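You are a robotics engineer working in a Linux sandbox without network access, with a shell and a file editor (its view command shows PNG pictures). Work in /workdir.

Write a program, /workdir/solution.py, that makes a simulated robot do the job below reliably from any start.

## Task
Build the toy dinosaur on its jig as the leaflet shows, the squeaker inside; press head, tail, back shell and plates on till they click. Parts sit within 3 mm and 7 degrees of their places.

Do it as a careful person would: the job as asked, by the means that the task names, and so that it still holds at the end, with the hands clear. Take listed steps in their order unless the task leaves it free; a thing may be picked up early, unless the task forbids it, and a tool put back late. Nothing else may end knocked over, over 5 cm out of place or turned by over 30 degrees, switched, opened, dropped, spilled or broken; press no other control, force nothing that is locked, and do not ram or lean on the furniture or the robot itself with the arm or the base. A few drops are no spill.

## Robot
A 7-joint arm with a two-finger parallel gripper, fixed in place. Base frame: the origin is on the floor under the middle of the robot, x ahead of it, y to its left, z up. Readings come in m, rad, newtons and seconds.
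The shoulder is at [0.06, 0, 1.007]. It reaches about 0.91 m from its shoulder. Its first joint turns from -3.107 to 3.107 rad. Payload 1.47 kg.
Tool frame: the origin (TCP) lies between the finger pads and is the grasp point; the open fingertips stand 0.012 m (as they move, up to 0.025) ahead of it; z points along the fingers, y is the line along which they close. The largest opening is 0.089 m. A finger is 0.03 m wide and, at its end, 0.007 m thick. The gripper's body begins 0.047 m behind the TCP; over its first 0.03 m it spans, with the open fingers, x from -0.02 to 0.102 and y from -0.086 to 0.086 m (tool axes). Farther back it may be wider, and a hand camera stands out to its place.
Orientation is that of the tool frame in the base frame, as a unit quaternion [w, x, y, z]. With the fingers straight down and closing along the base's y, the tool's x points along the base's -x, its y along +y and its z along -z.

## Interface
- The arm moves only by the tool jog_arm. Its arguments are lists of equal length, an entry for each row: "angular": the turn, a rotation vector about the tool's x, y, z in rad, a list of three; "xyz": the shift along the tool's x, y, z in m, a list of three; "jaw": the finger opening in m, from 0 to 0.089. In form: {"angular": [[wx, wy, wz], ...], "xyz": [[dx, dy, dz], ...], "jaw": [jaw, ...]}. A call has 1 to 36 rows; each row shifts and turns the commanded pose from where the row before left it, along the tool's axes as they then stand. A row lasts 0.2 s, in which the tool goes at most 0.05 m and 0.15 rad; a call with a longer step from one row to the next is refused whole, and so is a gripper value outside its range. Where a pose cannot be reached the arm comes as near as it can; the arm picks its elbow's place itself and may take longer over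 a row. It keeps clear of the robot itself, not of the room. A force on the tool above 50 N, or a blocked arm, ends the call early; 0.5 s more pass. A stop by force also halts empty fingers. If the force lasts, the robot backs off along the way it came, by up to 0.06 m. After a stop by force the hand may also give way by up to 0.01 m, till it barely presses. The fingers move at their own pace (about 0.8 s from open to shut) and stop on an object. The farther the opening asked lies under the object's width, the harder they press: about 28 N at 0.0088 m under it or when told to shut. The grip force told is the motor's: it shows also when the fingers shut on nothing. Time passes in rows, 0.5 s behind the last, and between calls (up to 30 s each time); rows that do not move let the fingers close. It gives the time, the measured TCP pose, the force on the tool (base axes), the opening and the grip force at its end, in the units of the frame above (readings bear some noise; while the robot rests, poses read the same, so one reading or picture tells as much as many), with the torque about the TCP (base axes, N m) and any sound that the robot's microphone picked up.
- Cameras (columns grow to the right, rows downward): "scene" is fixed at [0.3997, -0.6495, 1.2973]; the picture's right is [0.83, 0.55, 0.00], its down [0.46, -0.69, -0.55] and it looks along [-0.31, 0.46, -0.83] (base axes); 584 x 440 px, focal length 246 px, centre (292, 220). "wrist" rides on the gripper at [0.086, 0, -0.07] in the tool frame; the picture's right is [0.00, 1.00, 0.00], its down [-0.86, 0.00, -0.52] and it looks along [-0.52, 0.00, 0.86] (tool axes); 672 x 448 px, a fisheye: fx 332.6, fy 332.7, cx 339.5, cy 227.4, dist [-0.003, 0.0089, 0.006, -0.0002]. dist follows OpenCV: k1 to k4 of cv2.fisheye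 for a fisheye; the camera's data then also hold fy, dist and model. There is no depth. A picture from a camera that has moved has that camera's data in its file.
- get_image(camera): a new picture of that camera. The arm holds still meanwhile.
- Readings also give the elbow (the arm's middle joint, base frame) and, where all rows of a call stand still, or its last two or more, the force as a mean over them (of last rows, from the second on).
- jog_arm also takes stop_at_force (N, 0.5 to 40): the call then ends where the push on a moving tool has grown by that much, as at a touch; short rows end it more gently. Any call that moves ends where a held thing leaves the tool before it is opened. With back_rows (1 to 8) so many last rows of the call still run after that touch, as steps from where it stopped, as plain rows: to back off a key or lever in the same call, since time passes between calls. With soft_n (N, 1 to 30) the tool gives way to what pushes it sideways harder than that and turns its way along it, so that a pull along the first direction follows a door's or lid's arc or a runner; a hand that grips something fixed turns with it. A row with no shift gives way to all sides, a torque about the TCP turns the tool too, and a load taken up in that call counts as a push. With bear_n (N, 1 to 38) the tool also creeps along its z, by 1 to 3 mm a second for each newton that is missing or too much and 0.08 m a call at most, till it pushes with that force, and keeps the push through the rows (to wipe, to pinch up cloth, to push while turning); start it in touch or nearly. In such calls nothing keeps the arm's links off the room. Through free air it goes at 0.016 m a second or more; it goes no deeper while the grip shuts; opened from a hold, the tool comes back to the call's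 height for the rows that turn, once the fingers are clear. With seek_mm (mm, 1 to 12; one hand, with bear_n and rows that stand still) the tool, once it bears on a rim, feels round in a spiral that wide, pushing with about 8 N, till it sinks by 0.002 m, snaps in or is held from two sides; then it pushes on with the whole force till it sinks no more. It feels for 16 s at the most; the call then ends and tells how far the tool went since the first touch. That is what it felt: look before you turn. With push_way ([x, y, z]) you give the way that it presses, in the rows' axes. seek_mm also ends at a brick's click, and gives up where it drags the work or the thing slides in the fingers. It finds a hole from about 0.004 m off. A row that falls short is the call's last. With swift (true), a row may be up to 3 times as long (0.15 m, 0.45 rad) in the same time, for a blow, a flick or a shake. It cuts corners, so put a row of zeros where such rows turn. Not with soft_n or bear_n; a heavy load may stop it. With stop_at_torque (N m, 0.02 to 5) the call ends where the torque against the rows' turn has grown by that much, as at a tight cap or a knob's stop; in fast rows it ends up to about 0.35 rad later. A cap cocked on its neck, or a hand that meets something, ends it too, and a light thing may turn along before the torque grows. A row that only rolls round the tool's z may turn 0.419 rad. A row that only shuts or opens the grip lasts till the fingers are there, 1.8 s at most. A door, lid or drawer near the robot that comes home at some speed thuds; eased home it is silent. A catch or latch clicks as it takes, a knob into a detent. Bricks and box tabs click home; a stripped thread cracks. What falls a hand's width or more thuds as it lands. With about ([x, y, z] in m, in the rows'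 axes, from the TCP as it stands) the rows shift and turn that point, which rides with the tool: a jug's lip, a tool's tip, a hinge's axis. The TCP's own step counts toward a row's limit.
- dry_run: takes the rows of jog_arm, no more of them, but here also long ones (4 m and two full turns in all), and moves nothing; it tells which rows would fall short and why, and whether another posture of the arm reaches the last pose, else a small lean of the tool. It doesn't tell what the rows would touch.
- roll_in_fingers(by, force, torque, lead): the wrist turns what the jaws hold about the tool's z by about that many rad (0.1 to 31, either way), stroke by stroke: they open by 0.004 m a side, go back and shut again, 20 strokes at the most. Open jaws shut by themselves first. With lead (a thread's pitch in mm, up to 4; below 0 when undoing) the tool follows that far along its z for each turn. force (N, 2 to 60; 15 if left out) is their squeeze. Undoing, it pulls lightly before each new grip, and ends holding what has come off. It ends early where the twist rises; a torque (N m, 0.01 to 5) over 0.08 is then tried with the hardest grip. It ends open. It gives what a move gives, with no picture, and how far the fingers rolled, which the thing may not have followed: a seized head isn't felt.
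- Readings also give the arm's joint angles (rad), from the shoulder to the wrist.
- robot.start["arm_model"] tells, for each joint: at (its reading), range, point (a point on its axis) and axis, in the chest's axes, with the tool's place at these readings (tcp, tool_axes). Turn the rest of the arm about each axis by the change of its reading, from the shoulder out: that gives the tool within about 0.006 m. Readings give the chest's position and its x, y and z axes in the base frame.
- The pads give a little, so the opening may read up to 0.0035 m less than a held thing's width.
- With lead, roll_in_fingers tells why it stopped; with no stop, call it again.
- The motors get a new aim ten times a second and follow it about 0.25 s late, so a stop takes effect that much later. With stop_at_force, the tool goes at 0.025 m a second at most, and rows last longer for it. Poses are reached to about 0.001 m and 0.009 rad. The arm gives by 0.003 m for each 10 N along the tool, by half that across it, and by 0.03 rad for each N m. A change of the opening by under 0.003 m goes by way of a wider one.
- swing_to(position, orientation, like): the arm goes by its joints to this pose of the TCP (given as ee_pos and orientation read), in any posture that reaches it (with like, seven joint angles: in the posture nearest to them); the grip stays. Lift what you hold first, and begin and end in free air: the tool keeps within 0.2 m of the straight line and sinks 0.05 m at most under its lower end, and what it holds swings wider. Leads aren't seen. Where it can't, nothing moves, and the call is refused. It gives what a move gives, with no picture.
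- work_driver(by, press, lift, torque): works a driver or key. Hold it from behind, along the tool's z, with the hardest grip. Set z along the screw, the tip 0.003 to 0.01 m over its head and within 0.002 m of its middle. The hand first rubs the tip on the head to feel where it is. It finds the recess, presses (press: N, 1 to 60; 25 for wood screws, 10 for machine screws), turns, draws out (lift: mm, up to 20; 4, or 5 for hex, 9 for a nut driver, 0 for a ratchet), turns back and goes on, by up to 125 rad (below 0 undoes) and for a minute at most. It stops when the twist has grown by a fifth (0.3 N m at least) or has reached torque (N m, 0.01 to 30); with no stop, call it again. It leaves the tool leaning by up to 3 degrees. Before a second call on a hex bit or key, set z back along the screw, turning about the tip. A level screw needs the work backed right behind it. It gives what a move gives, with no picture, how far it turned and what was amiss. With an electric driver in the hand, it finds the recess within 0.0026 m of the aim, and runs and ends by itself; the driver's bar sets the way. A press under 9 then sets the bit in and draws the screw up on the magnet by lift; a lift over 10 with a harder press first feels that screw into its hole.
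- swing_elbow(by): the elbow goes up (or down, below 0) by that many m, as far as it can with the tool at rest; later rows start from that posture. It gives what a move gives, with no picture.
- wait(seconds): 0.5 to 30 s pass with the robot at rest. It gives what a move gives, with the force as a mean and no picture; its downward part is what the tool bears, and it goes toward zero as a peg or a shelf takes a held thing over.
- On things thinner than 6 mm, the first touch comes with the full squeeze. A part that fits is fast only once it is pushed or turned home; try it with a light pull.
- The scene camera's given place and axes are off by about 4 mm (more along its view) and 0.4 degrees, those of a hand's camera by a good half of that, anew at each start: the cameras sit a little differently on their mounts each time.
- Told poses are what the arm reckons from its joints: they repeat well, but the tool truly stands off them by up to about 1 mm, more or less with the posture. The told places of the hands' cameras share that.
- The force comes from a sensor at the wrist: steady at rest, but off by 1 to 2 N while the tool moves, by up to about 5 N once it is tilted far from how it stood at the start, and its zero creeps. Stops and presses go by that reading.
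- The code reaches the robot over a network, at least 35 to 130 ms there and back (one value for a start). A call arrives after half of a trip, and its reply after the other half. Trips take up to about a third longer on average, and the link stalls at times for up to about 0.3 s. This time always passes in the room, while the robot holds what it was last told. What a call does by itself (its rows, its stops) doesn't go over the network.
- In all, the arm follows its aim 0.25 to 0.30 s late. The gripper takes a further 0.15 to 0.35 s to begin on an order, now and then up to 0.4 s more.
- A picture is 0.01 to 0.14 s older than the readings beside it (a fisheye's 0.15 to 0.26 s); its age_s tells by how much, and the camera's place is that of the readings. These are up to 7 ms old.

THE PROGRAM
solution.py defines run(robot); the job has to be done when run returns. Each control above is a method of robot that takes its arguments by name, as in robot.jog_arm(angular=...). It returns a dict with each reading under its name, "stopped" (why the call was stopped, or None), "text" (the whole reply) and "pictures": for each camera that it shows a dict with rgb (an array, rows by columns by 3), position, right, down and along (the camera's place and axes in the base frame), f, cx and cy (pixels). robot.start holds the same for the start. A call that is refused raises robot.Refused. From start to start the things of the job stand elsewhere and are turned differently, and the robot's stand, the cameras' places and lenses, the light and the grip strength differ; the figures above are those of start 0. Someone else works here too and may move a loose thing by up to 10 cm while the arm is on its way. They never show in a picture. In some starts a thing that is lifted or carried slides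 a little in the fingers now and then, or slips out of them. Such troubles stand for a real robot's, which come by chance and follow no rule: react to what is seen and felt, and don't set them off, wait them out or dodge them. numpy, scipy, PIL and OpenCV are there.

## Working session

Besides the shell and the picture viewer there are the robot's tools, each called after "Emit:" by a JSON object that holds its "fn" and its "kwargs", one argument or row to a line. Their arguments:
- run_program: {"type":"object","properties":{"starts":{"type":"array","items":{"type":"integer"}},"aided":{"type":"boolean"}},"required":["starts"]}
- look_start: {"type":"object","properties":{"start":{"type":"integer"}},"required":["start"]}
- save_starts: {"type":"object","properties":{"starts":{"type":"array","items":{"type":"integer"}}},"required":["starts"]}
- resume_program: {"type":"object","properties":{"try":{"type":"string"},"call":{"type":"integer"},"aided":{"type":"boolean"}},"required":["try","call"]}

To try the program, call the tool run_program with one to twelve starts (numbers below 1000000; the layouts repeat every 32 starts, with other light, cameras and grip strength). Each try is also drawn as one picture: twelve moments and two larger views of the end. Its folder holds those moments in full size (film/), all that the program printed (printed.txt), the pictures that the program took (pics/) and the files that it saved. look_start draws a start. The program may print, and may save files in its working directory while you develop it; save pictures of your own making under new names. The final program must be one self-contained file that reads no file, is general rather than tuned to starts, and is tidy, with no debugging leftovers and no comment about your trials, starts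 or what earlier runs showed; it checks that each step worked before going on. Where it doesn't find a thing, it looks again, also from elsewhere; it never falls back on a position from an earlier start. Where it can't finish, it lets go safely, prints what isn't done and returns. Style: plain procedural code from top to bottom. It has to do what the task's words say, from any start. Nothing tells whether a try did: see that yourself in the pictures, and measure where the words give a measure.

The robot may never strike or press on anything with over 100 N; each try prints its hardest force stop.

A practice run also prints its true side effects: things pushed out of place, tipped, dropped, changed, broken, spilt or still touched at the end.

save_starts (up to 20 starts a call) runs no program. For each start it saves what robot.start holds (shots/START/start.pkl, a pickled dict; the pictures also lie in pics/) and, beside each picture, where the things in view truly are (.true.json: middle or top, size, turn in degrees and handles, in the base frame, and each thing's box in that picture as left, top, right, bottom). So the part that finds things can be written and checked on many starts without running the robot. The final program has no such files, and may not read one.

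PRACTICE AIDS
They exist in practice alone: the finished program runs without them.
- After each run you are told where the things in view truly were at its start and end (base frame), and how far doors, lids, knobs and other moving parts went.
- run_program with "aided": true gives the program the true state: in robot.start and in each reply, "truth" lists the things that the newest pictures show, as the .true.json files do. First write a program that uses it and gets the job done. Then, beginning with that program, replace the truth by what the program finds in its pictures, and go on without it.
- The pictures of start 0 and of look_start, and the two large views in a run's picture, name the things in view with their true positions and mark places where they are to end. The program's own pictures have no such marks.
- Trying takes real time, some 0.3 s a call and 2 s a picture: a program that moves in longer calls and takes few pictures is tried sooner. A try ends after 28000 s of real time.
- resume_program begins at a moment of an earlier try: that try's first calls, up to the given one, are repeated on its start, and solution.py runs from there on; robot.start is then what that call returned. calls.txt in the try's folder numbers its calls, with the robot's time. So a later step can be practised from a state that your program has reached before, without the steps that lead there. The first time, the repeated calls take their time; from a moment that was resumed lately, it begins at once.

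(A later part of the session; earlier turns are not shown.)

```bash
cd /workdir && grep -n -B14 -A28 "pop" runs/029_start169/trace.txt | cut -c1-230 | head -70
```

```text
112-747s c506 v101 inspect medium [610.8 232.2 762.5] r0.07 -> medium plate [610.3 233.1 764. ] q0.80 L0 h162 views 2 truth [0.3 1.1 0. ] L0
113-747s c506 v101 plan_step medium plate c1.3(p0.2 q0.3) y0 s6 d5 t15/15 m7
114-766s c516 v102 pick_up True gap 10.0/10.0
115-772s c520 v103 aim hand q0.61 [0.5 0.1 0.1] [-1.3  0.7  0.4] truth [ 0.  -0.5  0.2] L2 goal [ 0.5 -0.2 -0.1]
116-777s c524 v104 aim hand q0.66 [ 0.5 -0.  -0.2] [-0.6 -0.   0.5] truth [0.4 0.3 1.1] L2 goal [ 0.2 -0.8  0.2]
117-780s c526 v104 HEARD snap
118-780s c526 v104 set_in ok short 0.2 F[-1.5, 0.0, 1.5] 3N:15.4
119-792s c536 v106 sits medium plate home [-0.2  0.3  0.1] 1.1 cs0.96
120-802s c542 v108 inspect small [672.  337.2 754.5] r0.07 -> small plate [670.9 337.4 754.5] q0.79 L0 h44 views 2 truth [0.9 0.4 0.5] L0
121-802s c542 v108 plan_step small plate c0.7(p0.2 q0.1) y0 s6 d5 t15/15 m7
122-815s c549 v109 come_down floor 0.0 miss [-0.4  0.4  0.3]
123-819s c552 v109 pick_up True gap 10.4/10.0
124-823s c556 v110 aim hand q0.57 [-0.9 -0.  -0.5] [-1.2  0.5  1.4] truth [-0.6 -0.2  1. ] L5 goal [ 0.1 -0.4  0.1]
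125-828s c560 v111 aim hand q0.61 [-0.4  0.1  0.8] [-1.   0.9 -0.3] truth [ 0.3 -0.5 -0.2] L4 goal [ 0.1 -0.7  0.2]
126:831s c562 v111 HEARD pop
127-832s c563 v111 HEARD snap
128-834s c564 v111 set_in ok short 0.4 F[-1.9, -0.2, 1.2] 3N:8.2 5N:7.0 8N:0.0
129-846s c573 v111 press small plate False 3N:11.8 6N:0.0
130-854s c580 v113 sits small plate home [-0.7  0.8  0.5] 0.4 cs0.85
131-860s c586 v115 sits back home [ 0.7 -1.  -1. ] -0.3 cs0.74
132-860s c586 v115 sits small plate home [-0.   0.5  1.2] 1.5 cs0.97
133-860s c586 v115 sits medium plate home [-0.3  0.9  1.6] -2.1 cs0.92
134-860s c586 v115 sits large plate home [0.2 1.2 1.2] 0.4 cs0.87
135-860s c586 v115 sits medium plate home [0.  1.  1.6] 0.6 cs0.86
136-860s c586 v115 sits small plate near [-0.4  1.2  2.1] -0.0 cs0.90
137-867s c592 v117 sits small plate near [-0.   1.6  2.2] 0.8 cs0.87
138-878s c598 v117 press small plate False 3N:12.1 6N:0.0
139-886s c605 v119 sits small plate home [-0.3  1.6  1.5] 0.6 cs0.84
140-897s c611 v119 press small plate False 3N:11.9 6N:0.0
141-905s c614 v119 HEARD snap
142-906s c615 v119 press medium plate True 3N:12.9
143-910s c617 v119 END cpu 200.437057683 MB 353 []
```

```bash
cd /workdir && grep -n -B9 -A8 "pop" runs/029_start191/trace.txt | cut -c1-230 | head -50; grep -c pop runs/02[4-9]*/trace.txt | grep -v ":0"; cat src/d_arm.py | sed -n 1,5p >/dev/null; grep -n "clicks" src/*.py | grep -v "z_run\|j_handle"
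```

```text
109-673s c473 v96 set_in ok short 0.4 F[0.5, 1.0, 0.4] 3N:13.9
110-687s c484 v98 sits medium plate home [-0.9 -0.3  0.9] 2.1 cs0.89
111-694s c490 v100 inspect large [688.2 186.3 769.4] r0.07 -> large plate [687.4 185.1 767.6] q0.79 L0 h136 views 2 truth [-0.6 -0.9 -1.4] L0
112-694s c490 v100 plan_step large plate c1.0(p0.1 q0.3) y0 s3 d6 t0/0 m7
113-706s c494 v101 has_stayed True [0.3 0.3 1.3]
114-711s c497 v101 come_down floor 0.0 miss [ 0.5 -0.2 -0.2]
115-714s c500 v101 pick_up True gap 10.1/10.0
116-719s c504 v102 aim hand q0.51 [-0.6  0.2 -0.6] [ 0.1  0.5 -0.8] truth [ 0.1 -0.1 -0.4] L2 goal [ 0.3  0.  -0. ]
117-725s c508 v103 aim hand q0.58 [-0.   0.3  0.1] [ 1.4  0.3 -0.6] truth [-0.4  0.4 -0.4] L2 goal [0.1 0.5 0.5]
118:729s c511 v103 HEARD snap, pop
119-731s c512 v103 set_in ok short -0.9 F[0.1, -0.2, -0.3] 3N:13.5 5N:2.6 8N:0.1
120-744s c521 v103 press large plate False 3N:12.7 6N:0.0
121-751s c528 v105 sits large plate home [-0.5 -0.7 -0. ] -0.0 cs0.92
122-761s c535 v107 inspect medium [491.1 420.7 754.5] r0.07 -> medium plate [491.7 418.2 758. ] q0.80 L0 h49 views 2 truth [-0.3  0.2 -0. ] L0
123-761s c535 v107 plan_step medium plate c0.5(p0.0 q0.1) y0 s6 d7 t0/0 m7
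124-771s c542 v108 come_down floor 0.0 miss [-0.1 -0.2 -0.3]
125-775s c545 v108 pick_up True gap 10.1/10.0
126-779s c549 v109 aim hand q0.72 [0.6 0.6 0.2] [-0.3 -1.7 -1.2] truth [-0.9  0.2 -0.5] L0 goal [-0.  -0.2  0. ]
runs/024_start125/trace.txt:1
runs/029_start169/trace.txt:1
runs/029_start191/trace.txt:1
src/f_motion.py:12:    state["clicks"] = state.get("clicks", 0) + heard.count("snap") - heard.count("pop")
```

```bash
cd /workdir && cat src/f_motion.py src/g_survey.py
```

```text
# ---------------------------------------------------------------- moving

def note(reply):
    """Keeps what a reply tells of the arm, and counts the catches that snap shut or pop open."""
    if "orientation" in reply:
        w, x, y, z = reply["orientation"]
        state["tool"] = pose(reply["ee_pos"], Rotation.from_quat([x, y, z, w]).as_matrix())
        state["gap"], state["joints"] = reply["finger_gap"], np.array(reply["joint angles"])
    heard = str(reply.get("heard"))
    state["clicks"] = state.get("clicks", 0) + heard.count("snap") - heard.count("pop")
    return reply


def between(a, b, share):
    return pose(a[:3, 3] + share * (b[:3, 3] - a[:3, 3]), a[:3, :3] @ turn(share * turn_vector(inverse(a) @ b)))


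def jog(poses, **options):
    """Leads the tool through these poses, a row for each."""
    steps = [inverse(a) @ b for a, b in zip([state["tool"]] + poses, poses)]
    return note(state["robot"].jog_arm(angular=[turn_vector(step).tolist() for step in steps],
                                       xyz=[step[:3, 3].tolist() for step in steps],
                                       jaw=[float(state["jaw"])] * len(steps), **options))


def slide(T, stride=0.025, rest=0, **options):
    """Takes the tool straight to a pose, at most a stride in each row."""
    start = state["tool"]
    far, wide = np.linalg.norm(T[:3, 3] - start[:3, 3]), np.linalg.norm(turn_vector(inverse(start) @ T))
    rows = int(np.clip(np.ceil(max(far / stride, wide / 0.08)), 1, 36 - rest))
    return jog([between(start, T, (i + 1) / rows) for i in range(rows)] + [T] * rest, **options)


def set_jaw(opening):
    opening = np.clip(opening, 0, WIDE_OPEN)
    if opening != state["jaw"]:
        state["jaw"] = opening
        jog([state["tool"]])


def push_down(depth, force):
    """Lowers the tool slowly. Tells whether it met that much force on the way."""
    return bool(slide(shifted(state["tool"], -UP * depth), stride=0.003, stop_at_force=force)["stopped"])


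def swing(T, joints):
    """Goes to a pose by the joints or, where the robot refuses that, by rows along the same way."""
    x, y, z, w = Rotation.from_matrix(T[:3, :3]).as_quat().tolist()
    try:
        reply = note(state["robot"].swing_to(position=T[:3, 3].tolist(), orientation=[w, x, y, z], like=joints.tolist()))
    except state["robot"].Refused:
        rows = int(np.abs(joints - state["joints"]).sum() / 0.05) + 2
        way = [arm_at(passing)[0] for passing in np.linspace(state["joints"], joints, rows)[1:]] + [T]
        for first in range(0, len(way), 36):
            reply = jog(way[first:first + 36])
            if reply["stopped"]:
                break
    return not reply["stopped"] and miss(T) < 0.004


def miss(T):
    """How far the tool is from a pose, a radian counting as 0.1 m."""
    return np.linalg.norm(state["tool"][:3, 3] - T[:3, 3]) + 0.1 * np.linalg.norm(turn_vector(inverse(state["tool"]) @ T))


def take_view():
    note(state["robot"].wait(seconds=0.5))
    picture = note(state["robot"].get_image(camera="wrist"))["pictures"]["wrist"]
    return make_view(picture, state["tool"], state["gap"])


def downward(azimuth):
    """The tool's axes with the fingers straight down and the camera toward this azimuth."""
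    return turn(UP * azimuth) @ np.diag([1.0, -1.0, -1.0])


def bearing(point):
    return np.arctan2(point[1] - state["shoulder"][1], point[0] - state["shoulder"][0])


def aimed_at(point, distance, R):
    """The tool pose with these axes whose camera looks at the point from this far."""
    camera = pose(R=R) @ state["mount"]
    return pose(point - distance * camera[:3, 2] - camera[:3, 3], R)


def posture_cost(posture):
    """Larger for postures near full reach, near a joint's end or with the wrist straight or over."""
    joints = posture["joints"]
    return (2 * ramp(-posture["spare"], -0.02, -0.002) + 2 * ramp(abs(joints[6]), 2.5, 3.0)
            + 2 * ramp(-abs(joints[5]), -0.35, -0.1) * ramp(abs(np.sin(joints[4])), 0.05, 0.3) + ramp(abs(joints[4]), 1.2, 2.5)
            + ramp(-joints[1], 0.55, 0.9) + 5 * ramp(joints[3], 2.7, 2.95))


def nearest_posture(T, joints):
    return min(postures(T), key=lambda posture: np.abs(posture["joints"] - joints).sum(), default=None)


def carried_cloud():
    cloud, held = hand_cloud(state["gap"]), state["held"]
    return cloud if held is None else np.vstack([cloud, carry(held["in_hand"], held["shape"]["skin"][::4])])


def way_is_free(sky, cloud, a, b):
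    for joints in np.linspace(a, b, int(np.abs(b - a).max() / 0.04) + 2):
        T, elbow, wrist = arm_at(joints)
        if headroom(sky, cloud, T, elbow, wrist) < -0.003 or np.linalg.norm((T[:3, 3] - state["shoulder"])[:2]) < 0.17:
            return False
    return True


def route(sky, cloud, start, goal):
    """The lowest free way from one posture to another, as the postures to pass; None if there is none."""
    def raised(joints, lift, reach):
        T = arm_at(joints)[0]
        out = (T[:3, 3] - state["shoulder"]) * [1, 1, 0]
        for inward in np.linalg.norm(out) - min(reach, np.linalg.norm(out)) + np.array([0, 0.02, 0.05, 0.1]):
            posture = nearest_posture(shifted(T, lift * UP - inward * unit(out)), joints)
            if posture:
                return posture["joints"]
        return joints

    if way_is_free(sky, cloud, start, goal):
        return [goal]
    for lift, reach in ((0.03, 1), (0.06, 1), (0.05, 0.6), (0.1, 1), (0.1, 0.5), (0.16, 1), (0.16, 0.42), (0.3, 0.4)):
        a, b = raised(start, lift, reach), raised(goal, lift, reach)
        for stops in ([a, goal], [b, goal], [a, b, goal]):
            if all(way_is_free(sky, cloud, *leg) for leg in zip([start] + stops, stops)):
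                return stops
    return None


def rise():
    """Takes the hand straight up into free air and, if it is close to a wall, away from that."""
    sky, cloud, (T, elbow, wrist) = skyline(but=[state["held"]]), carried_cloud(), arm_at(state["joints"])
    inward = unit((state["table"][:3, 3] - T[:3, 3]) * [1, 1, 0])
    for away in np.outer((0, 0.01, 0.02, 0.04, 0.07), inward):
        lack = -headroom(sky, cloud, shifted(T, away), elbow + away, wrist + away)
        if lack < 0.5:
            break
    if 0.002 < lack < 0.5:
        slide(shifted(state["tool"], UP * min(lack + 0.004, 0.15)))
    if away.any():
        slide(shifted(state["tool"], away))


def travel(T, joints):
    """Takes the tool through free air to a pose in a given posture, from higher up if the elbow is swung aside. Tells whether it got there."""
    rise()
    sky, cloud = skyline(but=[state["held"]]), carried_cloud()
    for _ in range(3):
        stops = route(sky, cloud, state["joints"], joints) or route(cv2.erode(sky, np.ones((3, 3))), cloud, state["joints"], joints)
        if stops or abs(state["joints"][2]) < 0.3:
            break
        slide(shifted(state["tool"], UP * 0.06))
    for stop in stops or []:
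        pieces = int(np.abs(stop - state["joints"])[:6].max() / 1.1) + 1
        for passing in np.linspace(state["joints"], stop, pieces + 1)[1:]:
            if not swing(T if np.allclose(passing, joints) else arm_at(passing)[0], passing):
                return False
    return stops is not None


def screened(point, eye, group):
    return any(hidden(point[None], eye, carry(thing["T"], thing["shape"]["triangles"]))[0] for thing in group)


def look_at(point, earlier=(), distance=0.2, tilts=(0, 0.35, 0.7, 0.95), azimuth=None):
    """Takes a picture of a point from a free place nearby, from another side than the earlier views saw it."""
    sky, cloud, out = skyline(but=[state["held"]]), carried_cloud(), bearing(point)
    screens = things("leaflet") + (built() if height_map(built())[map_cells(point[None])][0] == 0 else [])
    options = []
    for tilt in tilts:
        for side in out + 0.5 * np.arange(-5, 6):
            R = turn(tilt * np.array([np.sin(out), -np.cos(out), 0])) @ downward(side)
            along = R @ state["mount"][:3, 2]
            alike = sum(6 * ramp(-np.arccos(np.clip(along @ unit(point - camera_of(view)[:3, 3]), -1, 1)), -0.6, 0) for view in earlier)
            aside = 0 if azimuth is None else 2 * abs(wrap(side - azimuth))
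            for farther in (0, 0.04, 0.09) if along[2] < -0.6 else ():
                T = aimed_at(point, distance + farther, R)
                options += [(alike + aside + 2 * abs(tilt) + 30 * farther + posture_cost(posture)
                             + 0.4 * np.abs(posture["joints"] - state["joints"]).max(), T, posture) for posture in postures(T)]
    tries = 0
    for cost, T, posture in sorted(options, key=lambda option: option[0]):
        eye = carry(T, state["mount"][:3, 3])
        if headroom(sky, cloud, T, posture["elbow"], posture["wrist"]) > 0 and not screened(point, eye, screens):
            if travel(T, posture["joints"]):
                return take_view()
            tries += 1
            if tries == 6:
                break
    return None


# ---------------------------------------------------------------- finding the table and the big things on it

def seen_from_above(views, images, grid):
    """Each view's image laid onto a grid of points, and where the view shows those points."""
    places = [pixels(view, grid) for view in views]
    shown = np.array([sample(view["open"], uv) > 0.99 for view, uv in zip(views, places)], np.float32)
    return np.array([sample(image, uv) for image, uv in zip(images, places)]) * shown, shown


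def colour_from_above(views, colour, grid):
    layers, shown = seen_from_above(views, [view["maps"][colour] for view in views], grid)
    return layers.sum(0) / np.maximum(shown.sum(0), 1)


def find_table(views):
    """Fits a rectangle to the mat; its x points away from the robot."""
    grid = map_points(z=state["table_height"])
    mat = (colour_from_above(views, "mat", grid) > 0.5).astype(np.uint8)
    count, labels = cv2.connectedComponents(cv2.morphologyEx(mat, cv2.MORPH_OPEN, np.ones((7, 7))))
    if count < 2:
        return False
    sizes = np.bincount(labels.ravel())[1:]
    points = grid[np.isin(labels, 1 + np.flatnonzero(sizes > 0.15 * sizes.max()))]
    (x, y), size, angle = cv2.minAreaRect(points[:, :2].astype(np.float32))
    yaw = np.radians(angle) + (np.pi / 2 if size[0] > size[1] else 0)
    yaw += np.pi if np.cos(yaw - bearing((x, y))) < 0 else 0
    state.update(table=flat_pose(x, y, state["table_height"], yaw), table_size=np.sort(size) / 2)
    walled = beyond_table(grid.reshape(-1, 3)).reshape(grid.shape[:2]) > -0.005
    state["walls"] = np.where(walled, 3.0, state["table_height"]).astype(np.float32)
    return True


def on_table(points, border=0.02):
    return np.all(np.abs(carry(inverse(state["table"]), points)[..., :2]) < state["table_size"] - border, -1)


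def turned_grid(reach, cell, yaw):
    """The coordinates (mm) of a square of cells, in axes that are turned by yaw."""
    return (map_points(cell, 2 * int(reach / cell) + 1) @ turn(UP * yaw) / MM).transpose(2, 0, 1)[:2]


def correlate(layer, kernel):
    return cv2.filter2D(layer, -1, kernel.astype(np.float32), borderType=cv2.BORDER_CONSTANT)


def match_footprint(kind, views):
    """Where on the table a big thing's footprint fits best."""
    grid = map_points(CELL, 290, state["table"][:2, 3], state["table_height"] + (0 if kind == "leaflet" else 0.01))
    bare = floor_under(grid.reshape(-1, 3)).reshape(grid.shape[:2]) == state["table_height"]
    layers = {colour: colour_from_above(views, colour, grid) * (on_table(grid) & bare) for colour, _, _ in FOOTPRINTS[kind]}
    best = (0, None)
    for yaw in np.radians(np.arange(0, 360 if kind == "leaflet" else 180, 3)):
        x, y = turned_grid(1.2 * MM * max(outer[0] for _, outer, _ in FOOTPRINTS[kind]) + 0.01, CELL, yaw)
        score = 1
        for colour, *oblongs in FOOTPRINTS[kind]:
            outer, inner = (ramp(np.minimum(a - np.abs(x), b - np.abs(y - middle)), -2.5, 2.5) * (a > 0) for a, b, middle in oblongs)
            score = score * correlate(layers[colour], outer * (1 - inner) / np.sum(outer * (1 - inner)))
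        if score.max() > best[0]:
            place = grid.reshape(-1, 3)[score.argmax()]
            best = (score.max(), flat_pose(place[0], place[1], state["table_height"], yaw))
    return best


def fit_flat(kind, T, views, doubt=0.006):
    """Fits a thing that stands flat on the table. Returns its pose and the fit's quality."""
    shape = state["shapes"][kind]
    motion, quality = fit([(shape, T)], views, [doubt, doubt, 1e-4, 1e-4, 1e-4, 8 * doubt])
    return motion @ T, quality


def reversed_ends(kind, T):
    """The pose in which a part looks nearly the same but has its mark at the other end."""
    if kind in ROUND:
        return T @ pose(2 * state["shapes"][kind]["middle"], turn([np.pi, 0, 0]))
    return T @ flat_pose(0, 0, 0, np.pi)


def mark_seen(kind, T, views):
    """Above 0 where the views show the mark at its place, below 0 where they show that place plain."""
    place, radius, image = MARKS[kind]
    disc = np.array([(x, y, 0) for x in range(-4, 5) for y in range(-4, 5) if x * x + y * y <= 17])
    spots, votes = carry(T, (place + disc * radius / 4) * MM), [0.0]
    for view in views:
        eye, uv = camera_of(view)[:3, 3], pixels(view, spots)
        facing = unit(eye - spots.mean(0)) @ T[:3, 2]
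        free = (sample(view["open"], uv) > 0.99) & ~hidden(spots + 2 * MM * T[:3, 2], eye, carry(T, state["shapes"][kind]["triangles"]))
        if facing > 0.25 and free.mean() > 0.7:
            low, high = np.percentile(sample(view[image], uv)[free], (30, 92))
            votes.append(min(2 * facing, 1) * np.clip((high - low) / MARK_CONTRAST - 1, -1, 1))
    return sum(votes)


def right_way_round(kind, T, views):
    """The pose with the mark at the end where it shows, and how sure that is."""
    vote = mark_seen(kind, T, views) - mark_seen(kind, reversed_ends(kind, T), views)
    return (T if vote >= 0 else reversed_ends(kind, T)), abs(vote)


def find_big_things(views):
    """Finds the leaflet, the tray, the parts board and the jig."""
    state["things"] = things(but=things(*FOOTPRINTS))
    for kind in FOOTPRINTS:
        score, T = match_footprint(kind, views)
        if score > 0.45:
            fits = [fit_flat(kind, T @ flat_pose(0, 0, 0, yaw), views) for yaw in ((0, np.pi) if kind == "board" else (0,))]
            T, quality = max(fits, key=lambda found: found[1])
            state["things"].append(new_thing(kind, right_way_round(kind, T, views)[0] if kind == "jig" else T, quality))


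def overlook(azimuth, tilt):
    """The tool's pose and posture for a view over the table from high up, near the robot."""
    out = np.array([np.cos(azimuth), np.sin(azimuth), 0])
    place = state["shoulder"] + 0.42 * out + UP * (0.36 - SHOULDER_HEIGHT)
    T = pose(place, turn(tilt * np.cross(out, UP)) @ downward(azimuth))
    return T, min(postures(T), key=lambda posture: abs(posture["joints"][4]))["joints"]


def overview(move):
    """Pictures of the whole table, taken from above everything on it."""
    middle, views = bearing(state["table"][:3, 3]), []
    way = 1 if bearing(state["tool"][:3, 3]) < middle else -1
    for offset, tilt in ((-0.85, 0.65), (-0.3, 0.85), (0.3, 0.5), (0.85, 0.7)):
        move(*overlook(middle + way * offset, tilt))
        views.append(take_view())
    return views


def first_look():
    """Finds the table from high up, before anything is known of what stands on it. Returns the pictures."""
    slide(shifted(state["tool"], UP * max(0.0, state["table_height"] + 0.36 - state["tool"][2, 3])))
    for azimuth in np.multiply((0.6, 0, -1), bearing(state["tool"][:3, 3])):
        swing(*overlook(azimuth, 0.75))
        views = [take_view()]
        if find_table(views):
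            views += overview(swing)
            find_table(views)
            return views
    return []


def calibrate(views):
    """Corrects the camera's mount, and the jig's pose with it, from views of the jig from several sides."""
    jig = things("jig")[0]
    for widths in ((9, 6, 4, 3, 2), (2, 1.5, 1, 1)):
        motion, jig["quality"] = fit(members([jig]), views, [0.006, 0.006, 0.001, 1e-4, 1e-4, 0.03], widths=widths, calibrate=True)
        jig["T"] = motion @ jig["T"]
    state["calibrated"] = jig["quality"] > 0.55
    return state["calibrated"]
```

```bash
cd /workdir && cat src/h_parts.py src/e_room.py
```

```text
# ---------------------------------------------------------------- finding the loose parts

def draw(mask, outlines, value):
    for outline in outlines:
        cv2.fillConvexPoly(mask, cv2.convexHull(np.round(16 * outline).astype(np.int32)), value, cv2.LINE_8, 4)
    return mask


def without(view, group, colour):
    """The view with those pixels left out in which these things hide the table or show this colour."""
    outlines = []
    for thing in group:
        if thing["kind"] == "leaflet":
            outlines.append(skin_of(thing))
        elif thing["shape"]["colour"] == colour or colour == "black" and thing["kind"] == "leg" and thing["built"]:
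            outlines += [carry(thing["T"], slab) for slab in thing["shape"]["slabs"]]
        elif colour == "black" and thing["kind"] == "jig":
            outlines += [carry(thing["T"], turned([(16, 14), (16, 20)], x, y)[0] * MM) for x, y in LEG_SPOTS]
        elif colour == "red" and thing["kind"] in ("jig", "belly"):
            outlines.append(carry(thing["T"], oval(7, 7, MARKS[thing["kind"]][0][2], MARKS[thing["kind"]][0][0]) * MM))
    covered = draw(np.zeros(view["open"].shape, np.uint8), [pixels(view, outline) for outline in outlines], 1)
    return dict(view, open=view["open"] * (1 - cv2.dilate(covered, np.ones((5, 5)))))


def patch_round(views, colour, spot, reach, cell):
    """One colour of each view, laid onto a level square round a spot."""
    grid = map_points(cell, 2 * int(reach / cell), spot[:2], spot[2])
    layers, shown = seen_from_above(views, [view["maps"][colour] for view in views], grid)
    return {"corner": grid[0, 0], "cell": cell, "layers": layers, "counted": 0.2 + 0.8 * shown,
            "eyes": [camera_of(view)[:3, 3] for view in views]}


def overlap(shape, T, patch, search):
    """How well a shape's silhouettes match a patch (0 to 1) after the best level shift, and the shifted pose."""
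    corner, cell = patch["corner"], patch["cell"]
    steps, rim, both, either = int(search / cell), int(0.005 / cell), 0, 1e-6
    slabs = [carry(T, slab) for slab in shape["slabs"]]
    for eye, layer, counted in zip(patch["eyes"], patch["layers"], patch["counted"]):
        outlines = [((eye + (slab - eye) * (corner[2] - eye[2]) / (slab[:, 2:] - eye[2]) - corner) / cell)[:, 1::-1] for slab in slabs]
        low, high = np.vstack(outlines).min(0).astype(int) - rim, np.vstack(outlines).max(0).astype(int) + rim + 2
        if low.min() < steps or high.max() + steps > len(layer):
            continue
        inside = draw(np.zeros((high - low)[::-1], np.float32), [outline - low for outline in outlines], 1)
        inside = (inside + cv2.erode(inside, cv2.getStructuringElement(cv2.MORPH_CROSS, (3, 3)))) / 2
        around = cv2.dilate(inside, np.ones((2 * rim + 1,) * 2)) - inside
        window = np.s_[low[1] - steps:high[1] + steps, low[0] - steps:high[0] + steps]
        both = both + cv2.matchTemplate(layer[window], inside, cv2.TM_CCORR)
        either = either + cv2.matchTemplate(counted[window], inside, cv2.TM_CCORR) + cv2.matchTemplate(layer[window], around, cv2.TM_CCORR)
    scores = np.zeros((2 * steps + 1,) * 2) + both / either
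    best = np.unravel_index(scores.argmax(), scores.shape)
    return scores[best], shifted(T, np.append(np.subtract(best, steps) * cell, 0))


def resting(shape, R, spot, floor):
    """The pose of a part that is turned by R, has its middle over a spot and touches a floor."""
    return pose(np.append((spot - R @ shape["middle"])[:2], floor - np.min(shape["skin"] @ R[2])), R)


def ways_to_lie(kind, odd):
    """The rotations in which a part commonly rests or, with odd, those in which it rests after a fall."""
    if kind in ROUND:
        ways = [(46, 0, 360, 30)] if odd else [(0, 0, 1, 1), (17, 0, 360, 45), (90, 0, 180, 15)]
    elif kind in PLATES:
        ways = ([(0, 111, 360, 15), (45, 0, 360, 20), (125, 0, 360, 20)] if odd else
                [(0, 0, 180, 15), (90, 0, 360, 15), (0, PLATE_EDGE, 360, 15)])
    else:
        yaws = 360 if kind in ("head", "tail") else 180
        ways = [(180, 0, yaws, 10), (90, 0, 360, 10), (-90, 0, yaws, 10)] if odd else [(0, 0, yaws, 10)]
        ways += [(152, 0, 360, 10)] if odd and kind == "back" else []
    return [[turn(UP * np.radians(yaw)) @ turn(np.radians([roll, pitch, 0])) for yaw in range(0, yaws, step)]
            for roll, pitch, yaws, step in ways]


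def floors_near(spot):
    """The heights on which a part near this spot may stand: flat tops, the slots of the board's rail, and the toy."""
    near = spot + np.array([(x, y, 0) for x in (-0.015, 0, 0.015) for y in (-0.015, 0, 0.015)])
    flats, tops = floor_under(near), height_map(built())[map_cells(near)]
    slots = [thing["T"][2, 3] + 8 * MM for thing in things("board") if flats.max() > thing["T"][2, 3] + 17 * MM]
    return np.unique(np.round(np.concatenate([flats, slots, np.round(tops[tops > 0] / 0.008) * 0.008]), 3))


def polish(shape, T, patch):
    """Turns and lifts a guessed part step by step for as long as its silhouettes match better."""
    best = overlap(shape, T, patch, 0)
    for size in (0.35, 0.15):
        for _ in range(5):
            pivot = pose(carry(best[1], shape["middle"]))
            steps = [sign * size * x for x in np.diag([0, 0, 0.02, 1, 1, 1])[2:] for sign in (1, -1)]
            better = max((overlap(shape, nudge(pivot, x) @ best[1], patch, 0.008) for x in steps), key=lambda match: match[0])
            if better[0] < best[0] + 0.005:
                break
            best = better
    return best


def guesses(kinds, views, spot, closely, odd):
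    """The part that best explains the colour at a spot, for each kind and way of lying, the likeliest first."""
    def guess(kind, score, T, odd):
        return new_thing(kind, T, score + SIZE_BONUS.get(kind, 0) * ramp(score, 0.2, 0.5) - 0.05 * odd)

    found, leaders, floors = [], [], floors_near(spot)
    for kind in kinds:
        shape = state["shapes"][kind]
        cell, search = max(0.0008 if closely else 0.0012, shape["radius"] / 40), 0.7 * shape["radius"]
        patch = patch_round(views, shape["colour"], spot, 2 * shape["radius"] + search + 0.03, cell)
        for rotations in ways_to_lie(kind, odd):
            matches = [max((overlap(shape, resting(shape, R, spot, floor), patch, search) for R in rotations),
                           key=lambda match: match[0]) for floor in floors]
            found += [guess(kind, *match, odd) for match in matches]
            leaders.append((max(found[-len(floors):], key=quality_of), patch))
    best = max(found, key=quality_of)
    if closely and best["quality"] > 0.3 and (best["quality"] < 0.68 + SIZE_BONUS.get(best["kind"], 0) or len(floors) > 1):
        for thing, patch in sorted(leaders, key=lambda leader: -leader[0]["quality"])[:4]:
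            found.append(guess(thing["kind"], *polish(thing["shape"], thing["T"], patch), True))
    return sorted(found, key=quality_of, reverse=True)


def rests(part):
    """Whether a part neither floats or leans on nothing nor sinks into the toy or a flat top (but for the rail's slots)."""
    skin = skin_of(part)
    floors = floor_under(skin)
    slotted = np.where(floors > state["table_height"] + 17 * MM, state["table_height"] + 8 * MM, floors)
    others = surroundings(middle_of(part), loose(part["kind"]))[:, :3]
    for thing in built() if part["kind"] not in ("belly", "back") and np.linalg.norm(middle_of(part) - middle_of(toy()[0])) < 0.2 else ():
        points = carry(inverse(part["T"]), skin_of(thing))
        for faces in (ConvexHull(slab).equations for slab in part["shape"]["slabs"]):
            if np.sum(np.max(points @ faces[:, :3].T + faces[:, 3], 1) < -3 * MM) > 8:
                return False
    stands = np.min(skin[:, 2] - floors) < 3.5 * MM and not (part["kind"] in WAISTS and 0.15 < lean(part["T"]) < 0.7)
    propped = np.any(cKDTree(skin).query(others, distance_upper_bound=4 * MM)[0] < 1)
    return np.mean(skin[:, 2] < slotted - 2.5 * MM) < 0.06 and (stands or propped)


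def settled(shape, T):
    """The pose of a plate that lies quite flat on its face or its edge, if this pose is close to such a one."""
    middle, edge = carry(T, shape["middle"]), np.radians(PLATE_EDGE)
    for up in ((0, 1, 0), (0, -1, 0), (np.sin(edge), 0, np.cos(edge)), (-np.sin(edge), 0, np.cos(edge))):
        flat = resting(shape, turn(shortest_turn(T[:3, :3] @ up, UP)) @ T[:3, :3], middle, floor_under(middle[None])[0])
        if T[2, :3] @ up > 0.99 and np.abs(carry(flat, shape["points"]) - carry(T, shape["points"])).max() < 1.8 * MM:
            return flat
    return T


def fit_part(guess, views, screens):
    """Fits a guessed part to the edges, as resting flat unless a leaning pose fits clearly better."""
    def attempt(T, doubt, widths=(5, 3, 2, 1.5, 1, 1)):
        motion, quality = fit([(shape, T)], views, doubt, widths=widths, screens=screens)
        return quality, motion @ T

    kind, shape, swing = guess["kind"], guess["shape"], 0.005 / guess["shape"]["radius"]
    anyhow = np.array([0.003, 0.003, 0.004, swing, swing, swing])
    flat, free = attempt(guess["T"], [0.003, 0.003, 0.0002, 1e-4, 1e-4, swing]), attempt(guess["T"], anyhow)
    for _ in range(2 if max(flat[0], free[0]) < 0.6 else 0):
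        free = max(free, attempt(free[1], 2 * anyhow, (12, 9, 7, 5, 4, 3, 2, 1.5, 1, 1)), key=lambda match: match[0])
    quality, T = free if free[0] > flat[0] + 0.05 or 0.1 < lean(guess["T"]) < 1.5 else flat
    T = settled(shape, T) if kind in PLATES else T
    patch = patch_round(views, shape["colour"], carry(T, shape["middle"]), 2 * shape["radius"] + 0.02, max(0.0006, shape["radius"] / 60))
    return new_thing(kind, T, (quality + overlap(shape, T, patch, 0)[0]) * (0.5 if rests(dict(guess, T=T)) else 0.3))


def in_sight(point, view):
    """Whether a view shows a point, with neither the hand, the leaflet nor the toy in the way."""
    return (sample(view["open"], pixels(view, point[None]))[0] > 0.99
            and not screened(point, camera_of(view)[:3, 3], things("leaflet") + toy()))


def recognise(kinds, views, spot, closely):
    """The part at a spot. Seen closely, it is fitted to its edges and told from its look-alikes."""
    screens, found, fitted = members(things("board", "tray") + toy()), [], []
    for odd in (False, True):
        new = guesses(kinds, views, spot, closely, odd)
        found = sorted(found + new, key=quality_of, reverse=True)
        if closely and found[0]["quality"] > 0.35:
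            fitted += [fit_part(guess, views, screens) for guess in new[:6] if guess["quality"] > found[0]["quality"] - 0.15 - 0.1 * odd]
        if max(map(quality_of, fitted or found)) > 0.7:
            break
    likeness = {thing["kind"]: thing["quality"] for thing in found[::-1]}
    if not fitted:
        return dict(found[0], likeness=likeness)
    best = max(fitted, key=quality_of)
    best["sure"] = (best["quality"] > 0.6 and sum(in_sight(middle_of(best), view) for view in views) > 1
                    and all(other["quality"] < best["quality"] - 0.04 for other in fitted if other["kind"] != best["kind"]))
    if best["kind"] in ROUND or best["kind"] in MARKS and lean(best["T"]) < 1:
        T, vote = right_way_round(best["kind"], best["T"], views)
        best = dict(best if T is best["T"] else fit_part(dict(best, T=T), views, screens), sure=best["sure"] and vote > 0.4)
    return dict(best, likeness=likeness, fitted=True)


def wanted(kinds):
    """How many places for these kinds of part are still empty."""
    return sum(place["part"] is None and place["kind"] in kinds for place in state["places"])


def colour_heat(views, colour, grid):
    """How strongly the views agree on a colour at each point of two stacked grids; the upper one needs them all."""
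    layers, shown = seen_from_above(views, [view["maps"][colour] for view in views], grid)
    low, high = np.split(layers.sum(0) / np.maximum(shown.sum(0), min(len(views), 2)), 2)
    return cv2.GaussianBlur(np.vstack([low, (2 * high - 1).clip(0)]), (0, 0), 4 if colour == "cream" else 1)


def find_parts(views, middle, reach, closely, sought=None):
    """Brings what is known of the loose parts round a point up to date with these views. Returns the parts seen.

    On the jig and on the toy, only the sought kind of part is looked for.
    """
    grid = np.vstack([map_points(0.003, 2 * int(reach / 0.003), middle[:2])] * 2)
    spots, seen = grid.reshape(-1, 3), []
    low, high = np.split(spots, 2)
    low[:, 2], high[:, 2] = floor_under(low) + 0.012, cv2.dilate(height_map(built()), np.ones((3, 3)))[map_cells(high)] + 0.01
    region = on_table(grid, 0.01) & (np.linalg.norm(grid[..., :2] - middle[:2], axis=2) < reach) & (grid[..., 2] > state["table_height"])
    at_toy = over_jig(grid) | (np.arange(len(grid)) >= len(grid) // 2)[:, None]
    for colour, kinds in sorted(PARTS_BY_COLOUR.items()):
        old, needed, new = loose(*kinds), [kind for kind in kinds if wanted([kind])], []
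        left = [without(view, things(but=old), colour) for view in views]
        heat = colour_heat(left, colour, grid) * (region & (~at_toy | (sought in needed)))
        for _ in range(16 if needed else 0):
            spot = spots[heat.argmax()]
            if heat.max() < (0.2 if colour in ("red", "black") else 0.3):
                break
            showing = [view for view in left if sample(view["open"], pixels(view, spot[None]))[0] > 0.99] or left
            nearest = sorted(showing, key=lambda view: np.linalg.norm(camera_of(view)[:3, 3] - spot))[:4]
            part = recognise([sought] if at_toy.flat[heat.argmax()] else needed, nearest, spot, closely)
            heat[np.linalg.norm(grid - spot, axis=2) < (0.05 if colour == "cream" else 0.014)] = 0
            least = 0.3 if not closely else 0.55 if over_jig(middle_of(part)) else 0.45
            if part["quality"] > least and on_table(middle_of(part), 0):
                new.append(part)
                left = [without(view, [part], colour) for view in left]
                heat[cKDTree(skin_of(part)[:, :2]).query(grid[..., :2], distance_upper_bound=0.012)[0] < 1] = 0
        for thing in old:
            place = middle_of(thing)
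            same = [part for part in new if np.linalg.norm(place - middle_of(part)) < 0.5 * thing["shape"]["radius"] + 0.005]
            searched = np.linalg.norm((place - middle)[:2]) < reach - 0.01 and (thing["kind"] == sought or not over_jig(place))
            if same or searched and (sum(in_sight(place, view) for view in views) > 1 or closely and over_jig(place)):
                state["things"] = things(but=[thing])
            for part in same:
                part.update({key: thing[key] for key in ("looks", "stops", "failures")})
        if closely and sum(thing["sure"] for thing in loose(*kinds) + new) >= wanted(kinds):
            new = [part for part in new if part["sure"] or part["quality"] > 0.6]
        state["things"] += new
        seen += new
    return seen


def inspect(point, kind, reach=0.07):
    """Looks for a kind of part at a place from close by, from more sides while the nearest one of its colour is in doubt."""
    set_jaw(WIDE_OPEN)
    views, part, colour = [], None, state["shapes"][kind]["colour"]
    for count in range(4):
        ends = None if part is None or part["kind"] not in ROUND or lean(part["T"]) < 1 else np.arctan2(*part["T"][1::-1, 2]) + np.pi * count
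        view = look_at(point, views if ends is None else (), distance=0.13 + reach, azimuth=ends)
        views += [view] if view else []
        if count and views:
            seen = [thing for thing in find_parts(views, point, reach, True, kind) if thing["shape"]["colour"] == colour]
            part = min(seen, key=lambda thing: np.linalg.norm(middle_of(thing) - point), default=None)
            if part is None and count > 1 or part and part["sure"]:
                break
            point = point if part is None else middle_of(part)
    if part:
        part["looks"] += 1
    state.update(last_seen=part, last_views=views)
    return part


# ---------------------------------------------------------------- the room: what is where, and what is free

def new_thing(kind, T, quality=1.0):
    return {"kind": kind, "shape": state["shapes"][kind], "T": T, "quality": quality, "built": False, "sure": False,
            "likeness": {kind: quality}, "fitted": False, "looks": 0, "failures": 0, "stops": ()}


def things(*kinds, but=()):
    return [thing for thing in state["things"]
            if (not kinds or thing["kind"] in kinds) and not any(thing is other for other in but)]


def loose(*kinds):
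    return [thing for thing in things(*kinds) if not thing["built"] and thing["kind"] not in FOOTPRINTS]


def toy():
    """The jig and all that is built on it."""
    return [thing for thing in things() if thing["built"] or thing["kind"] == "jig"]


def built():
    return [thing for thing in things() if thing["built"]]


def skin_of(thing):
    return carry(thing["T"], thing["shape"]["skin"])


def on_toy(part):
    """Whether a loose part touches one that is built in, or lies over the jig's rings."""
    rings = carry(things("jig")[0]["T"], [(x * MM, y * MM, 20 * MM) for x, y in LEG_SPOTS])
    skin = cKDTree(skin_of(part))
    return skin.query(rings)[0].min() < 16 * MM or any(skin.query(skin_of(thing))[0].min() < 3 * MM for thing in built())


def quality_of(thing):
    return thing["quality"]


def members(group):
    return [(thing["shape"], thing["T"]) for thing in group]


def middle_of(thing):
    return carry(thing["T"], thing["shape"]["middle"])


def floor_under(points):
    """The height of the flat top (table, jig, tray or board) under each point."""
    heights = np.full(len(points), state["table_height"])
    for thing in things(*FLAT_TOPS):
        local = carry(inverse(thing["T"]), points) / MM
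        for a, b, y, top in FLAT_TOPS[thing["kind"]]:
            inside = (np.abs(local[:, 0]) < a) & (np.abs(local[:, 1] - y) < b)
            heights[inside] = np.maximum(heights[inside], thing["T"][2, 3] + top * MM)
    return heights


def over_jig(points):
    a, b = FLAT_TOPS["jig"][0][:2]
    return np.all(np.abs(carry(inverse(things("jig")[0]["T"]), points)[..., :2]) < np.array([a, b]) * MM, -1)


def beyond_table(points):
    """How far each point lies past the table's far edge or its sides, where walls may stand."""
    local = carry(inverse(state["table"]), points)
    return np.maximum(local[:, 0] - state["table_size"][0], np.abs(local[:, 1]) - state["table_size"][1])


def map_points(cell=CELL, count=MAP_CELLS, middle=(0, 0), z=0.0):
    steps = (np.arange(count) - count / 2 + 0.5) * cell
    x, y = np.meshgrid(steps + middle[0], steps + middle[1], indexing="ij")
    return np.dstack([x, y, np.full_like(x, z)])


def map_cells(points):
    return tuple(np.clip(points[:, :2] / CELL + MAP_CELLS / 2, 0, MAP_CELLS - 1).astype(int).T)


def height_map(group):
    heights = np.zeros((MAP_CELLS, MAP_CELLS), np.float32)
    for points in map(skin_of, group):
        np.maximum.at(heights, map_cells(points), points[:, 2].astype(np.float32))
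    return heights


def skyline(but=(), least=TRAVEL_HEIGHT):
    """A map of the heights that the arm has to stay above while it travels."""
    heights = np.maximum(state["walls"], height_map(things(but=but))).clip(state["table_height"] + least - 0.015)
    return cv2.dilate(heights, cv2.getStructuringElement(cv2.MORPH_ELLIPSE, (7, 7))) + 0.015


def hand_cloud(gap):
    """Points all over the hand and what it holds, in the tool frame."""
    points = np.vstack([np.stack(np.meshgrid(*[np.linspace(a, b, int((b - a) / 0.025) + 2) for a, b in zip(low, high)]), -1).reshape(-1, 3)
                        for low, high in hand_boxes(gap)])
    return np.vstack([points, points * [1, -1, 1]])


def arm_cloud(T, elbow, wrist):
    """Points round the forearm and the wrist."""
    spine = np.vstack([np.linspace(elbow, wrist, 10), np.linspace(wrist, T[:3, 3] - HAND_LENGTH * T[:3, 2], 3)])
    rays = unit(np.array([(x, y, z) for x in (-1, 0, 1) for y in (-1, 0, 1) for z in (-1, 0)], float))
    return (spine[:, None] + 0.065 * rays).reshape(-1, 3)


def headroom(sky, cloud, T, elbow, wrist):
    """How far the hand's points and the arm stay above the skyline."""
    points = np.vstack([carry(T, cloud), arm_cloud(T, elbow, wrist)])
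    return np.min(points[:, 2] - sky[map_cells(points)])


def surroundings(point, but=()):
    """The surface points of all things near a point, each with the extra distance to keep from it."""
    clouds = [np.zeros((0, 4))]
    for thing in things(but=but):
        if thing["quality"] > 0.45 and np.linalg.norm(middle_of(thing) - point) < thing["shape"]["radius"] + 0.35:
            points = skin_of(thing)
            clouds.append(np.column_stack([points, np.full(len(points), 0.008 if thing["kind"] == "leaflet" else 0.0)]))
    cloud = np.vstack(clouds)
    low = (cloud[:, 2] < point[2] - 0.06) | ((cloud[:, 2] < point[2]) & (np.linalg.norm(cloud[:, :3] - point, axis=1) > 0.2))
    return cloud[~low]


def box_distances(points, boxes):
    """Signed distances (boxes by points) of tool-frame points from the hand's boxes and their mirror images."""
    points = np.column_stack([points[:, 0], np.abs(points[:, 1]), points[:, 2]]).astype(np.float32)
    outside = np.maximum(boxes[:, :1].astype(np.float32) - points, points - boxes[:, 1:].astype(np.float32))
    return np.linalg.norm(np.maximum(outside, 0), axis=2) + np.minimum(outside.max(2), 0)


def floor_room(T, gap):
    """How far the hand stays above the flat tops; the parts behind the fingers count as larger."""
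    corners = hand_boxes(gap)[:, np.array(list(np.ndindex(2, 2, 2))), [0, 1, 2]].reshape(-1, 3)
    corners = carry(T, np.vstack([corners, corners * [1, -1, 1]]))
    return np.min((corners[:, 2] - floor_under(corners)).reshape(2, -1, 8) - FLOOR_SLACK[:, None])


def clearance(T, gap, cloud):
    """The least distance between the hand and its surroundings."""
    boxes, least, local = hand_boxes(gap), floor_room(T, gap), carry(inverse(T), cloud[:, :3])
    for group in (slice(0, 3), slice(3, None)):
        low, high = boxes[group, 0].min(0) - 0.015, boxes[group, 1].max(0) + 0.015
        near = np.all((local < high) & (local > [low[0], -high[1], low[2]]), 1)
        if near.any():
            least = min(least, np.min(box_distances(local[near], boxes[group]) - HAND_SLACK[group, None] - cloud[near, 3]))
    return least
```

```bash
cd /workdir && grep -h "press back\|press head\|press tail" runs/02[4-9]*/trace.txt | awk '{n=NF; split($n,a,":"); print $5,$6,a[1]}' | sort | uniq -c; grep -h "set_in" runs/029*/trace.txt | awk '{print $5}' | sort | uniq -c; grep -h "END" runs/029*/trace.txt | cut -c1-200; cat dev/an.py
```

```text
      1 head False 12N
      1 head False 16N
      1 head True 12N
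     29 head True 9N
     29 tail True 3N
      2 FAILED
    142 ok
1362s c879 v172 END cpu 337.398031817 MB 351 [('leg', 2), ('squeaker', 1.25), ('tail', 1.5), ('medium plate', 1.5)]
768s c575 v114 END cpu 106.032681071 MB 351 []
910s c617 v119 END cpu 200.437057683 MB 353 []
833s c615 v124 END cpu 121.740107226 MB 353 [('tail', 1)]
888s c598 v119 END cpu 141.73425345 MB 351 []
878s c639 v122 END cpu 122.352333092 MB 350 [('small plate', 0.5)]
854s c598 v115 END cpu 93.270671812 MB 354 []
917s c641 v122 END cpu 186.560209348 MB 352 [('medium plate', 0.5)]
816s c571 v113 END cpu 97.868976489 MB 357 []
903s c642 v121 END cpu 123.979722435 MB 352 [('leg', 1)]
import sys,re,glob
def odd(l):
    w=l.split(); f=w[3] if len(w)>3 else ''
    q=re.search(r' q([0-9.]+) ',l)
    if f in('overview','calibrate'): return f=='overview' and int(w[2][1:])>6 or 'False' in l
    if f=='HEARD': return w[4]!='snap'
    if f=='inspect': return 'None' in l or 'UNSURE' in l or 'views 2' not in l or 'truth' not in l or re.search(r'truth [a-z]',l) or float(q.group(1))<0.62
    if f=='plan_step': return 'NONE' in l or 'RAIL' in l or 'STAGE' in l or float(re.search(r' c([0-9.]+)\(',l).group(1))>3
    if f=='LAYOUT' or f=='has_stayed' and 'True' in l: return False
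    if f=='come_down': return 'FAILED' in l
    if f=='pick_up': return 'False' in l
    if f=='aim':
        v=[[float(x) for x in g.split()] for g in re.findall(r'\[([^\]]*)\]',l)]
        return 'None' in l or float(q.group(1))<0.5 or max(map(abs,v[0]))>3.5 or max(map(abs,v[1]))>5 or max(map(abs,v[-1]))>2 or (len(v)==4 and max(map(abs,v[2][:2]))>3)
    if f=='set_in': return 'FAILED' in l or l.count('3N')>1
    if f=='press': return 'False' in l or 'plate' in l
    if f=='sits': return 'home' not in l
    return True
run=sys.argv[1]
for s in sys.argv[2:]:
    lines=open(glob.glob(f'/workdir/runs/{run}_start{s}/trace.txt')[0]).read().splitlines(); print('==',s); last=None; cur=''; shown=''
    for l in lines:
        if ' plan_step ' in l: cur=l
        if odd(l):
            k=' '.join(l.split()[3:])
            if cur and cur!=shown and l!=cur and 'inspect' not in l: print('  (',' '.join(cur.split()[4:]),')')
            if 'inspect' not in l: shown=cur
            if k!=last: print(re.sub(r'\[ ','[',re.sub(r' +',' ',l))[:170])
            last=k
```

```bash
cd /workdir && grep -B6 -A12 "locate FAILED" runs/029_start161/trace.txt | cut -c1-220; grep -n -B6 -A4 "pop" runs/024_start125/trace.txt | cut -c1-200
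```

```text
1180s c743 v147 aim hand q0.80 [ 0.1 -0.1  0.1] [0.1 1.2 0.2] truth [-0.4 -0.   0.2] L2 goal [-0.1 -0.   0.2]
1184s c745 v147 set_in ok short 0.3 F[0.0, -0.5, 1.0] 3N:15.1
1197s c756 v149 inspect medium [701.   86.1 766. ] r0.07 -> medium plate [700.8  86.7 764.9] q0.75 L1 h137 views 2 truth [-0.2 -0.3 -1.1] L0
1197s c756 v149 plan_step medium plate c1.0(p0.0 q0.1) y0 s6 d5 t1/0 m7
1211s c766 v150 pick_up True gap 9.9/10.0
1216s c771 v151 aim hand q0.84 [-0.2  0.4 -1. ] [-0.8 -0.5 -1.2] truth [-0.6  0.7 -0.1] L1 goal [ 0.1 -0.4 -0.1]
1221s c775 v152 locate FAILED back
1221s c775 v152 aim hand q0.75 [ 0.1  0.1 -0.1] [ 0.2 -0.1 -0.4] truth [-0.4  0.4  0.2] L0 goal None
1221s c775 v152 set_in FAILED short 16.3 F[0.3, 0.1, 0.2]
1221s c775 v152 deliver FAILED gap 9.9
1228s c782 v154 aim hand q0.83 [-0.1 -0.1 -0.7] [ 0.  -0.3  0.6] truth [ 0.2 -0.3  0.7] L0 goal [0. 0. 0.]
1238s c788 v154 give_up set down
1246s c795 v156 inspect medium [537.5 -27.5 757.9] r0.07 -> medium plate [537.3 -28.3 757.8] q0.79 L0 h1 views 2 truth [-0.7 -0.3 -0.2] L0
1253s c801 v158 sits back home [0.9 0.4 0.4] 0.8 cs0.77
1253s c801 v158 sits small plate home [-0.1  0.1  0.8] 0.7 cs0.98
1253s c801 v158 sits medium plate home [-0.2  0.1  0.6] -1.4 cs0.98
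1253s c801 v158 sits large plate home [-0.3  0.1  0.3] 0.1 cs0.95
1253s c801 v158 plan_step medium plate c0.5(p0.0 q0.1) y0 s6 d7 t0/0 m7
1264s c809 v159 come_down floor 0.0 miss [-0.6  0.4  0.5]
152-978s c717 v136 inspect small [ 660.1 -598.3  754.5] r0.07 -> small plate [ 659.3 -596.   754.5] q0.78 L0 h108 views 2 truth [-0.7 -1.   0.5] L0
153-978s c717 v136 plan_step small plate c6.4(p1.4 q3.7) y0 s-8 d5 t45/45 m7
154-992s c724 v137 come_down floor 0.0 miss [-0.6 -0.   0.6]
155-996s c727 v137 pick_up True gap 10.0/10.0
156-1003s c732 v138 aim hand q0.69 [-1.   0.5 -1. ] [-0.2 -0.1  0.1] truth [-0.7 -0.7 -0.5] L1 goal [-1.2  0.6  0.4]
157-1008s c736 v139 aim hand q0.75 [ 0.   0.3 -0.4] [-0.5  1.5  0.4] truth [-1.3 -1.   0.3] L1 goal [-1.5  0.3  0.3]
158:1012s c739 v139 HEARD pop
159-1013s c740 v139 HEARD snap
160-1013s c740 v139 set_in ok short 3.8 F[-0.3, 1.0, 0.1] 3N:8.2 5N:1.7 8N:1.3
161-1025s c748 v139 HEARD snap
162-1026s c749 v139 press small plate True 3N:10.2
```

```bash
cd /workdir && grep -H -B5 -A6 "press head False" runs/02[4-9]*/trace.txt | cut -c6-220; grep -h "press head True" runs/029*/trace.txt | cut -c1-100 | head -4;  grep -h -A1 -B1 "HEARD snap" runs/029*/trace.txt | grep -B0 "set_in" | head -0; grep -h -A12 "plan_step back" runs/029*/trace.txt | grep set_in | cut -c1-120
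```

```text
024_start100/trace.txt-395s c283 v58 come_down floor 0.0 miss [0.6 0.8 0. ]
024_start100/trace.txt-399s c286 v58 pick_up True gap 28.1/27.0
024_start100/trace.txt-404s c290 v59 aim hand q0.71 [ 0.9 -0.8 -0.2] [0. 0. 0.] truth [-0.4  1.2  0.3] L0 goal [ 0.3  0.9 -0.2]
024_start100/trace.txt-408s c294 v60 aim hand q0.74 [ 0.5 -0.1 -0.5] [ 0.   0.1 -0.1] truth [-0.1  0.5  0.8] L0 goal [ 0.2 -0.1  0.2]
024_start100/trace.txt-410s c296 v60 set_in ok short 5.3 F[0.0, 0.9, 1.5] 4N:12.9!
024_start100/trace.txt:426s c308 v60 press head False 3N:14.4 6N:-0.1 9N:0.1 12N:-0.2 16N:0.5!
024_start100/trace.txt-434s c315 v62 sits head away [ 0.2 -0.1  0.2] -0.3 cs-1.00
024_start100/trace.txt-440s c321 v64 sits head away [ 0.2 -0.1  0.2] -0.3 cs-1.00
024_start100/trace.txt-446s c327 v66 inspect head [ 461.2 -251.   809.4] r0.16 -> head [ 484.2 -250.9  779.4] q0.84 L45 h1 views 2 truth [ 1.2  1.1 -1.6] L44
024_start100/trace.txt-457s c333 v68 inspect head [ 484.2 -250.9  779.4] r0.07 -> head [ 483.9 -251.3  780.5] q0.85 L45 h1 views 2 truth [ 0.9  0.7 -0.5] L44
024_start100/trace.txt-457s c333 v68 plan_step head STAGE-upright c6.2(p0.2 q0.3) y2 s-3 d9 t30/15 m7
024_start100/trace.txt-477s c343 v69 pick_up True gap 27.5/27.0

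024_start125/trace.txt-379s c269 v56 come_down floor 0.0 miss [-0.5  0.6  0.3]
024_start125/trace.txt-383s c272 v56 pick_up True gap 27.6/27.0
024_start125/trace.txt-388s c276 v57 aim hand q0.67 [-0.7  0.6 -3.6] [-0.1  3.4  0.5] truth [ 0.6 -0.7  1.1] L3 goal [-0.2  0.9  0.2]
024_start125/trace.txt-393s c280 v58 aim hand q0.74 [-0.4 -0.   0.3] [-0.3  0.1  0. ] truth [ 0.6 -1.   1.3] L0 goal [-0.7  0.8  0.3]
024_start125/trace.txt-396s c282 v58 set_in ok short 6.2 F[1.4, -0.7, 2.2] 4N:11.3!
024_start125/trace.txt:411s c293 v58 press head False 3N:10.3 6N:0.1 9N:0.7 12N:1.1!
024_start125/trace.txt-418s c300 v60 sits head away [-0.6  0.9  0.3] 0.0 cs-1.00
024_start125/trace.txt-424s c306 v62 sits head away [-0.6  0.9  0.3] 0.0 cs-1.00
024_start125/trace.txt-431s c312 v64 inspect head [ 594.6 -254.3  808.6] r0.16 -> head [ 616.6 -250.8  778.1] q0.79 L46 h11 views 2 truth [-0.4  0.2 -2.9] L45
024_start125/trace.txt-440s c318 v66 inspect head [ 616.6 -250.8  778.1] r0.07 -> head [ 617.2 -251.1  780.2] q0.75 L45 h11 views 2 truth [ 0.2 -0.1 -0.8] L45
024_start125/trace.txt-440s c318 v66 plan_step head STAGE-upright c7.6(p0.8 q0.4) y2 s3 d6 t15/30 m7
024_start125/trace.txt-460s c325 v67 come_down floor 0.0 miss [-0.3 -0.2  0.6]
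698s c395 v82 press head True 3N:5.2 6N:1.2 9N:1.3
411s c296 v59 press head True 3N:6.5 6N:1.3 9N:4.3
470s c301 v60 press head True 3N:7.5 6N:0.8 9N:4.6
404s c291 v58 press head True 3N:7.1 6N:0.2 9N:4.9
935s c555 v113 set_in ok short 1.4 F[0.0, -1.4, -0.4] 3N:10.7
518s c376 v75 set_in ok short 1.6 F[0.0, -0.9, -0.9] 3N:10.7
579s c382 v76 set_in ok short 1.3 F[-0.9, 0.0, 0.5] 3N:11.2
558s c408 v83 set_in ok short 1.7 F[0.1, -0.3, -1.3] 3N:10.1
608s c390 v78 set_in ok short 1.5 F[-1.9, 1.0, -1.2] 3N:5.1 5N:5.2
522s c377 v74 set_in ok short 1.4 F[-0.2, -0.1, -1.4] 3N:10.5
575s c390 v74 set_in ok short 1.6 F[-0.5, -0.1, -0.9] 3N:10.4
526s c375 v74 set_in ok short 1.4 F[0.2, 0.0, -0.4] 3N:10.5
542s c372 v74 set_in ok short 1.6 F[-1.1, -0.7, -1.5] 3N:10.9
570s c397 v82 set_in ok short 1.4 F[0.2, -0.6, -0.6] 3N:10.9
```

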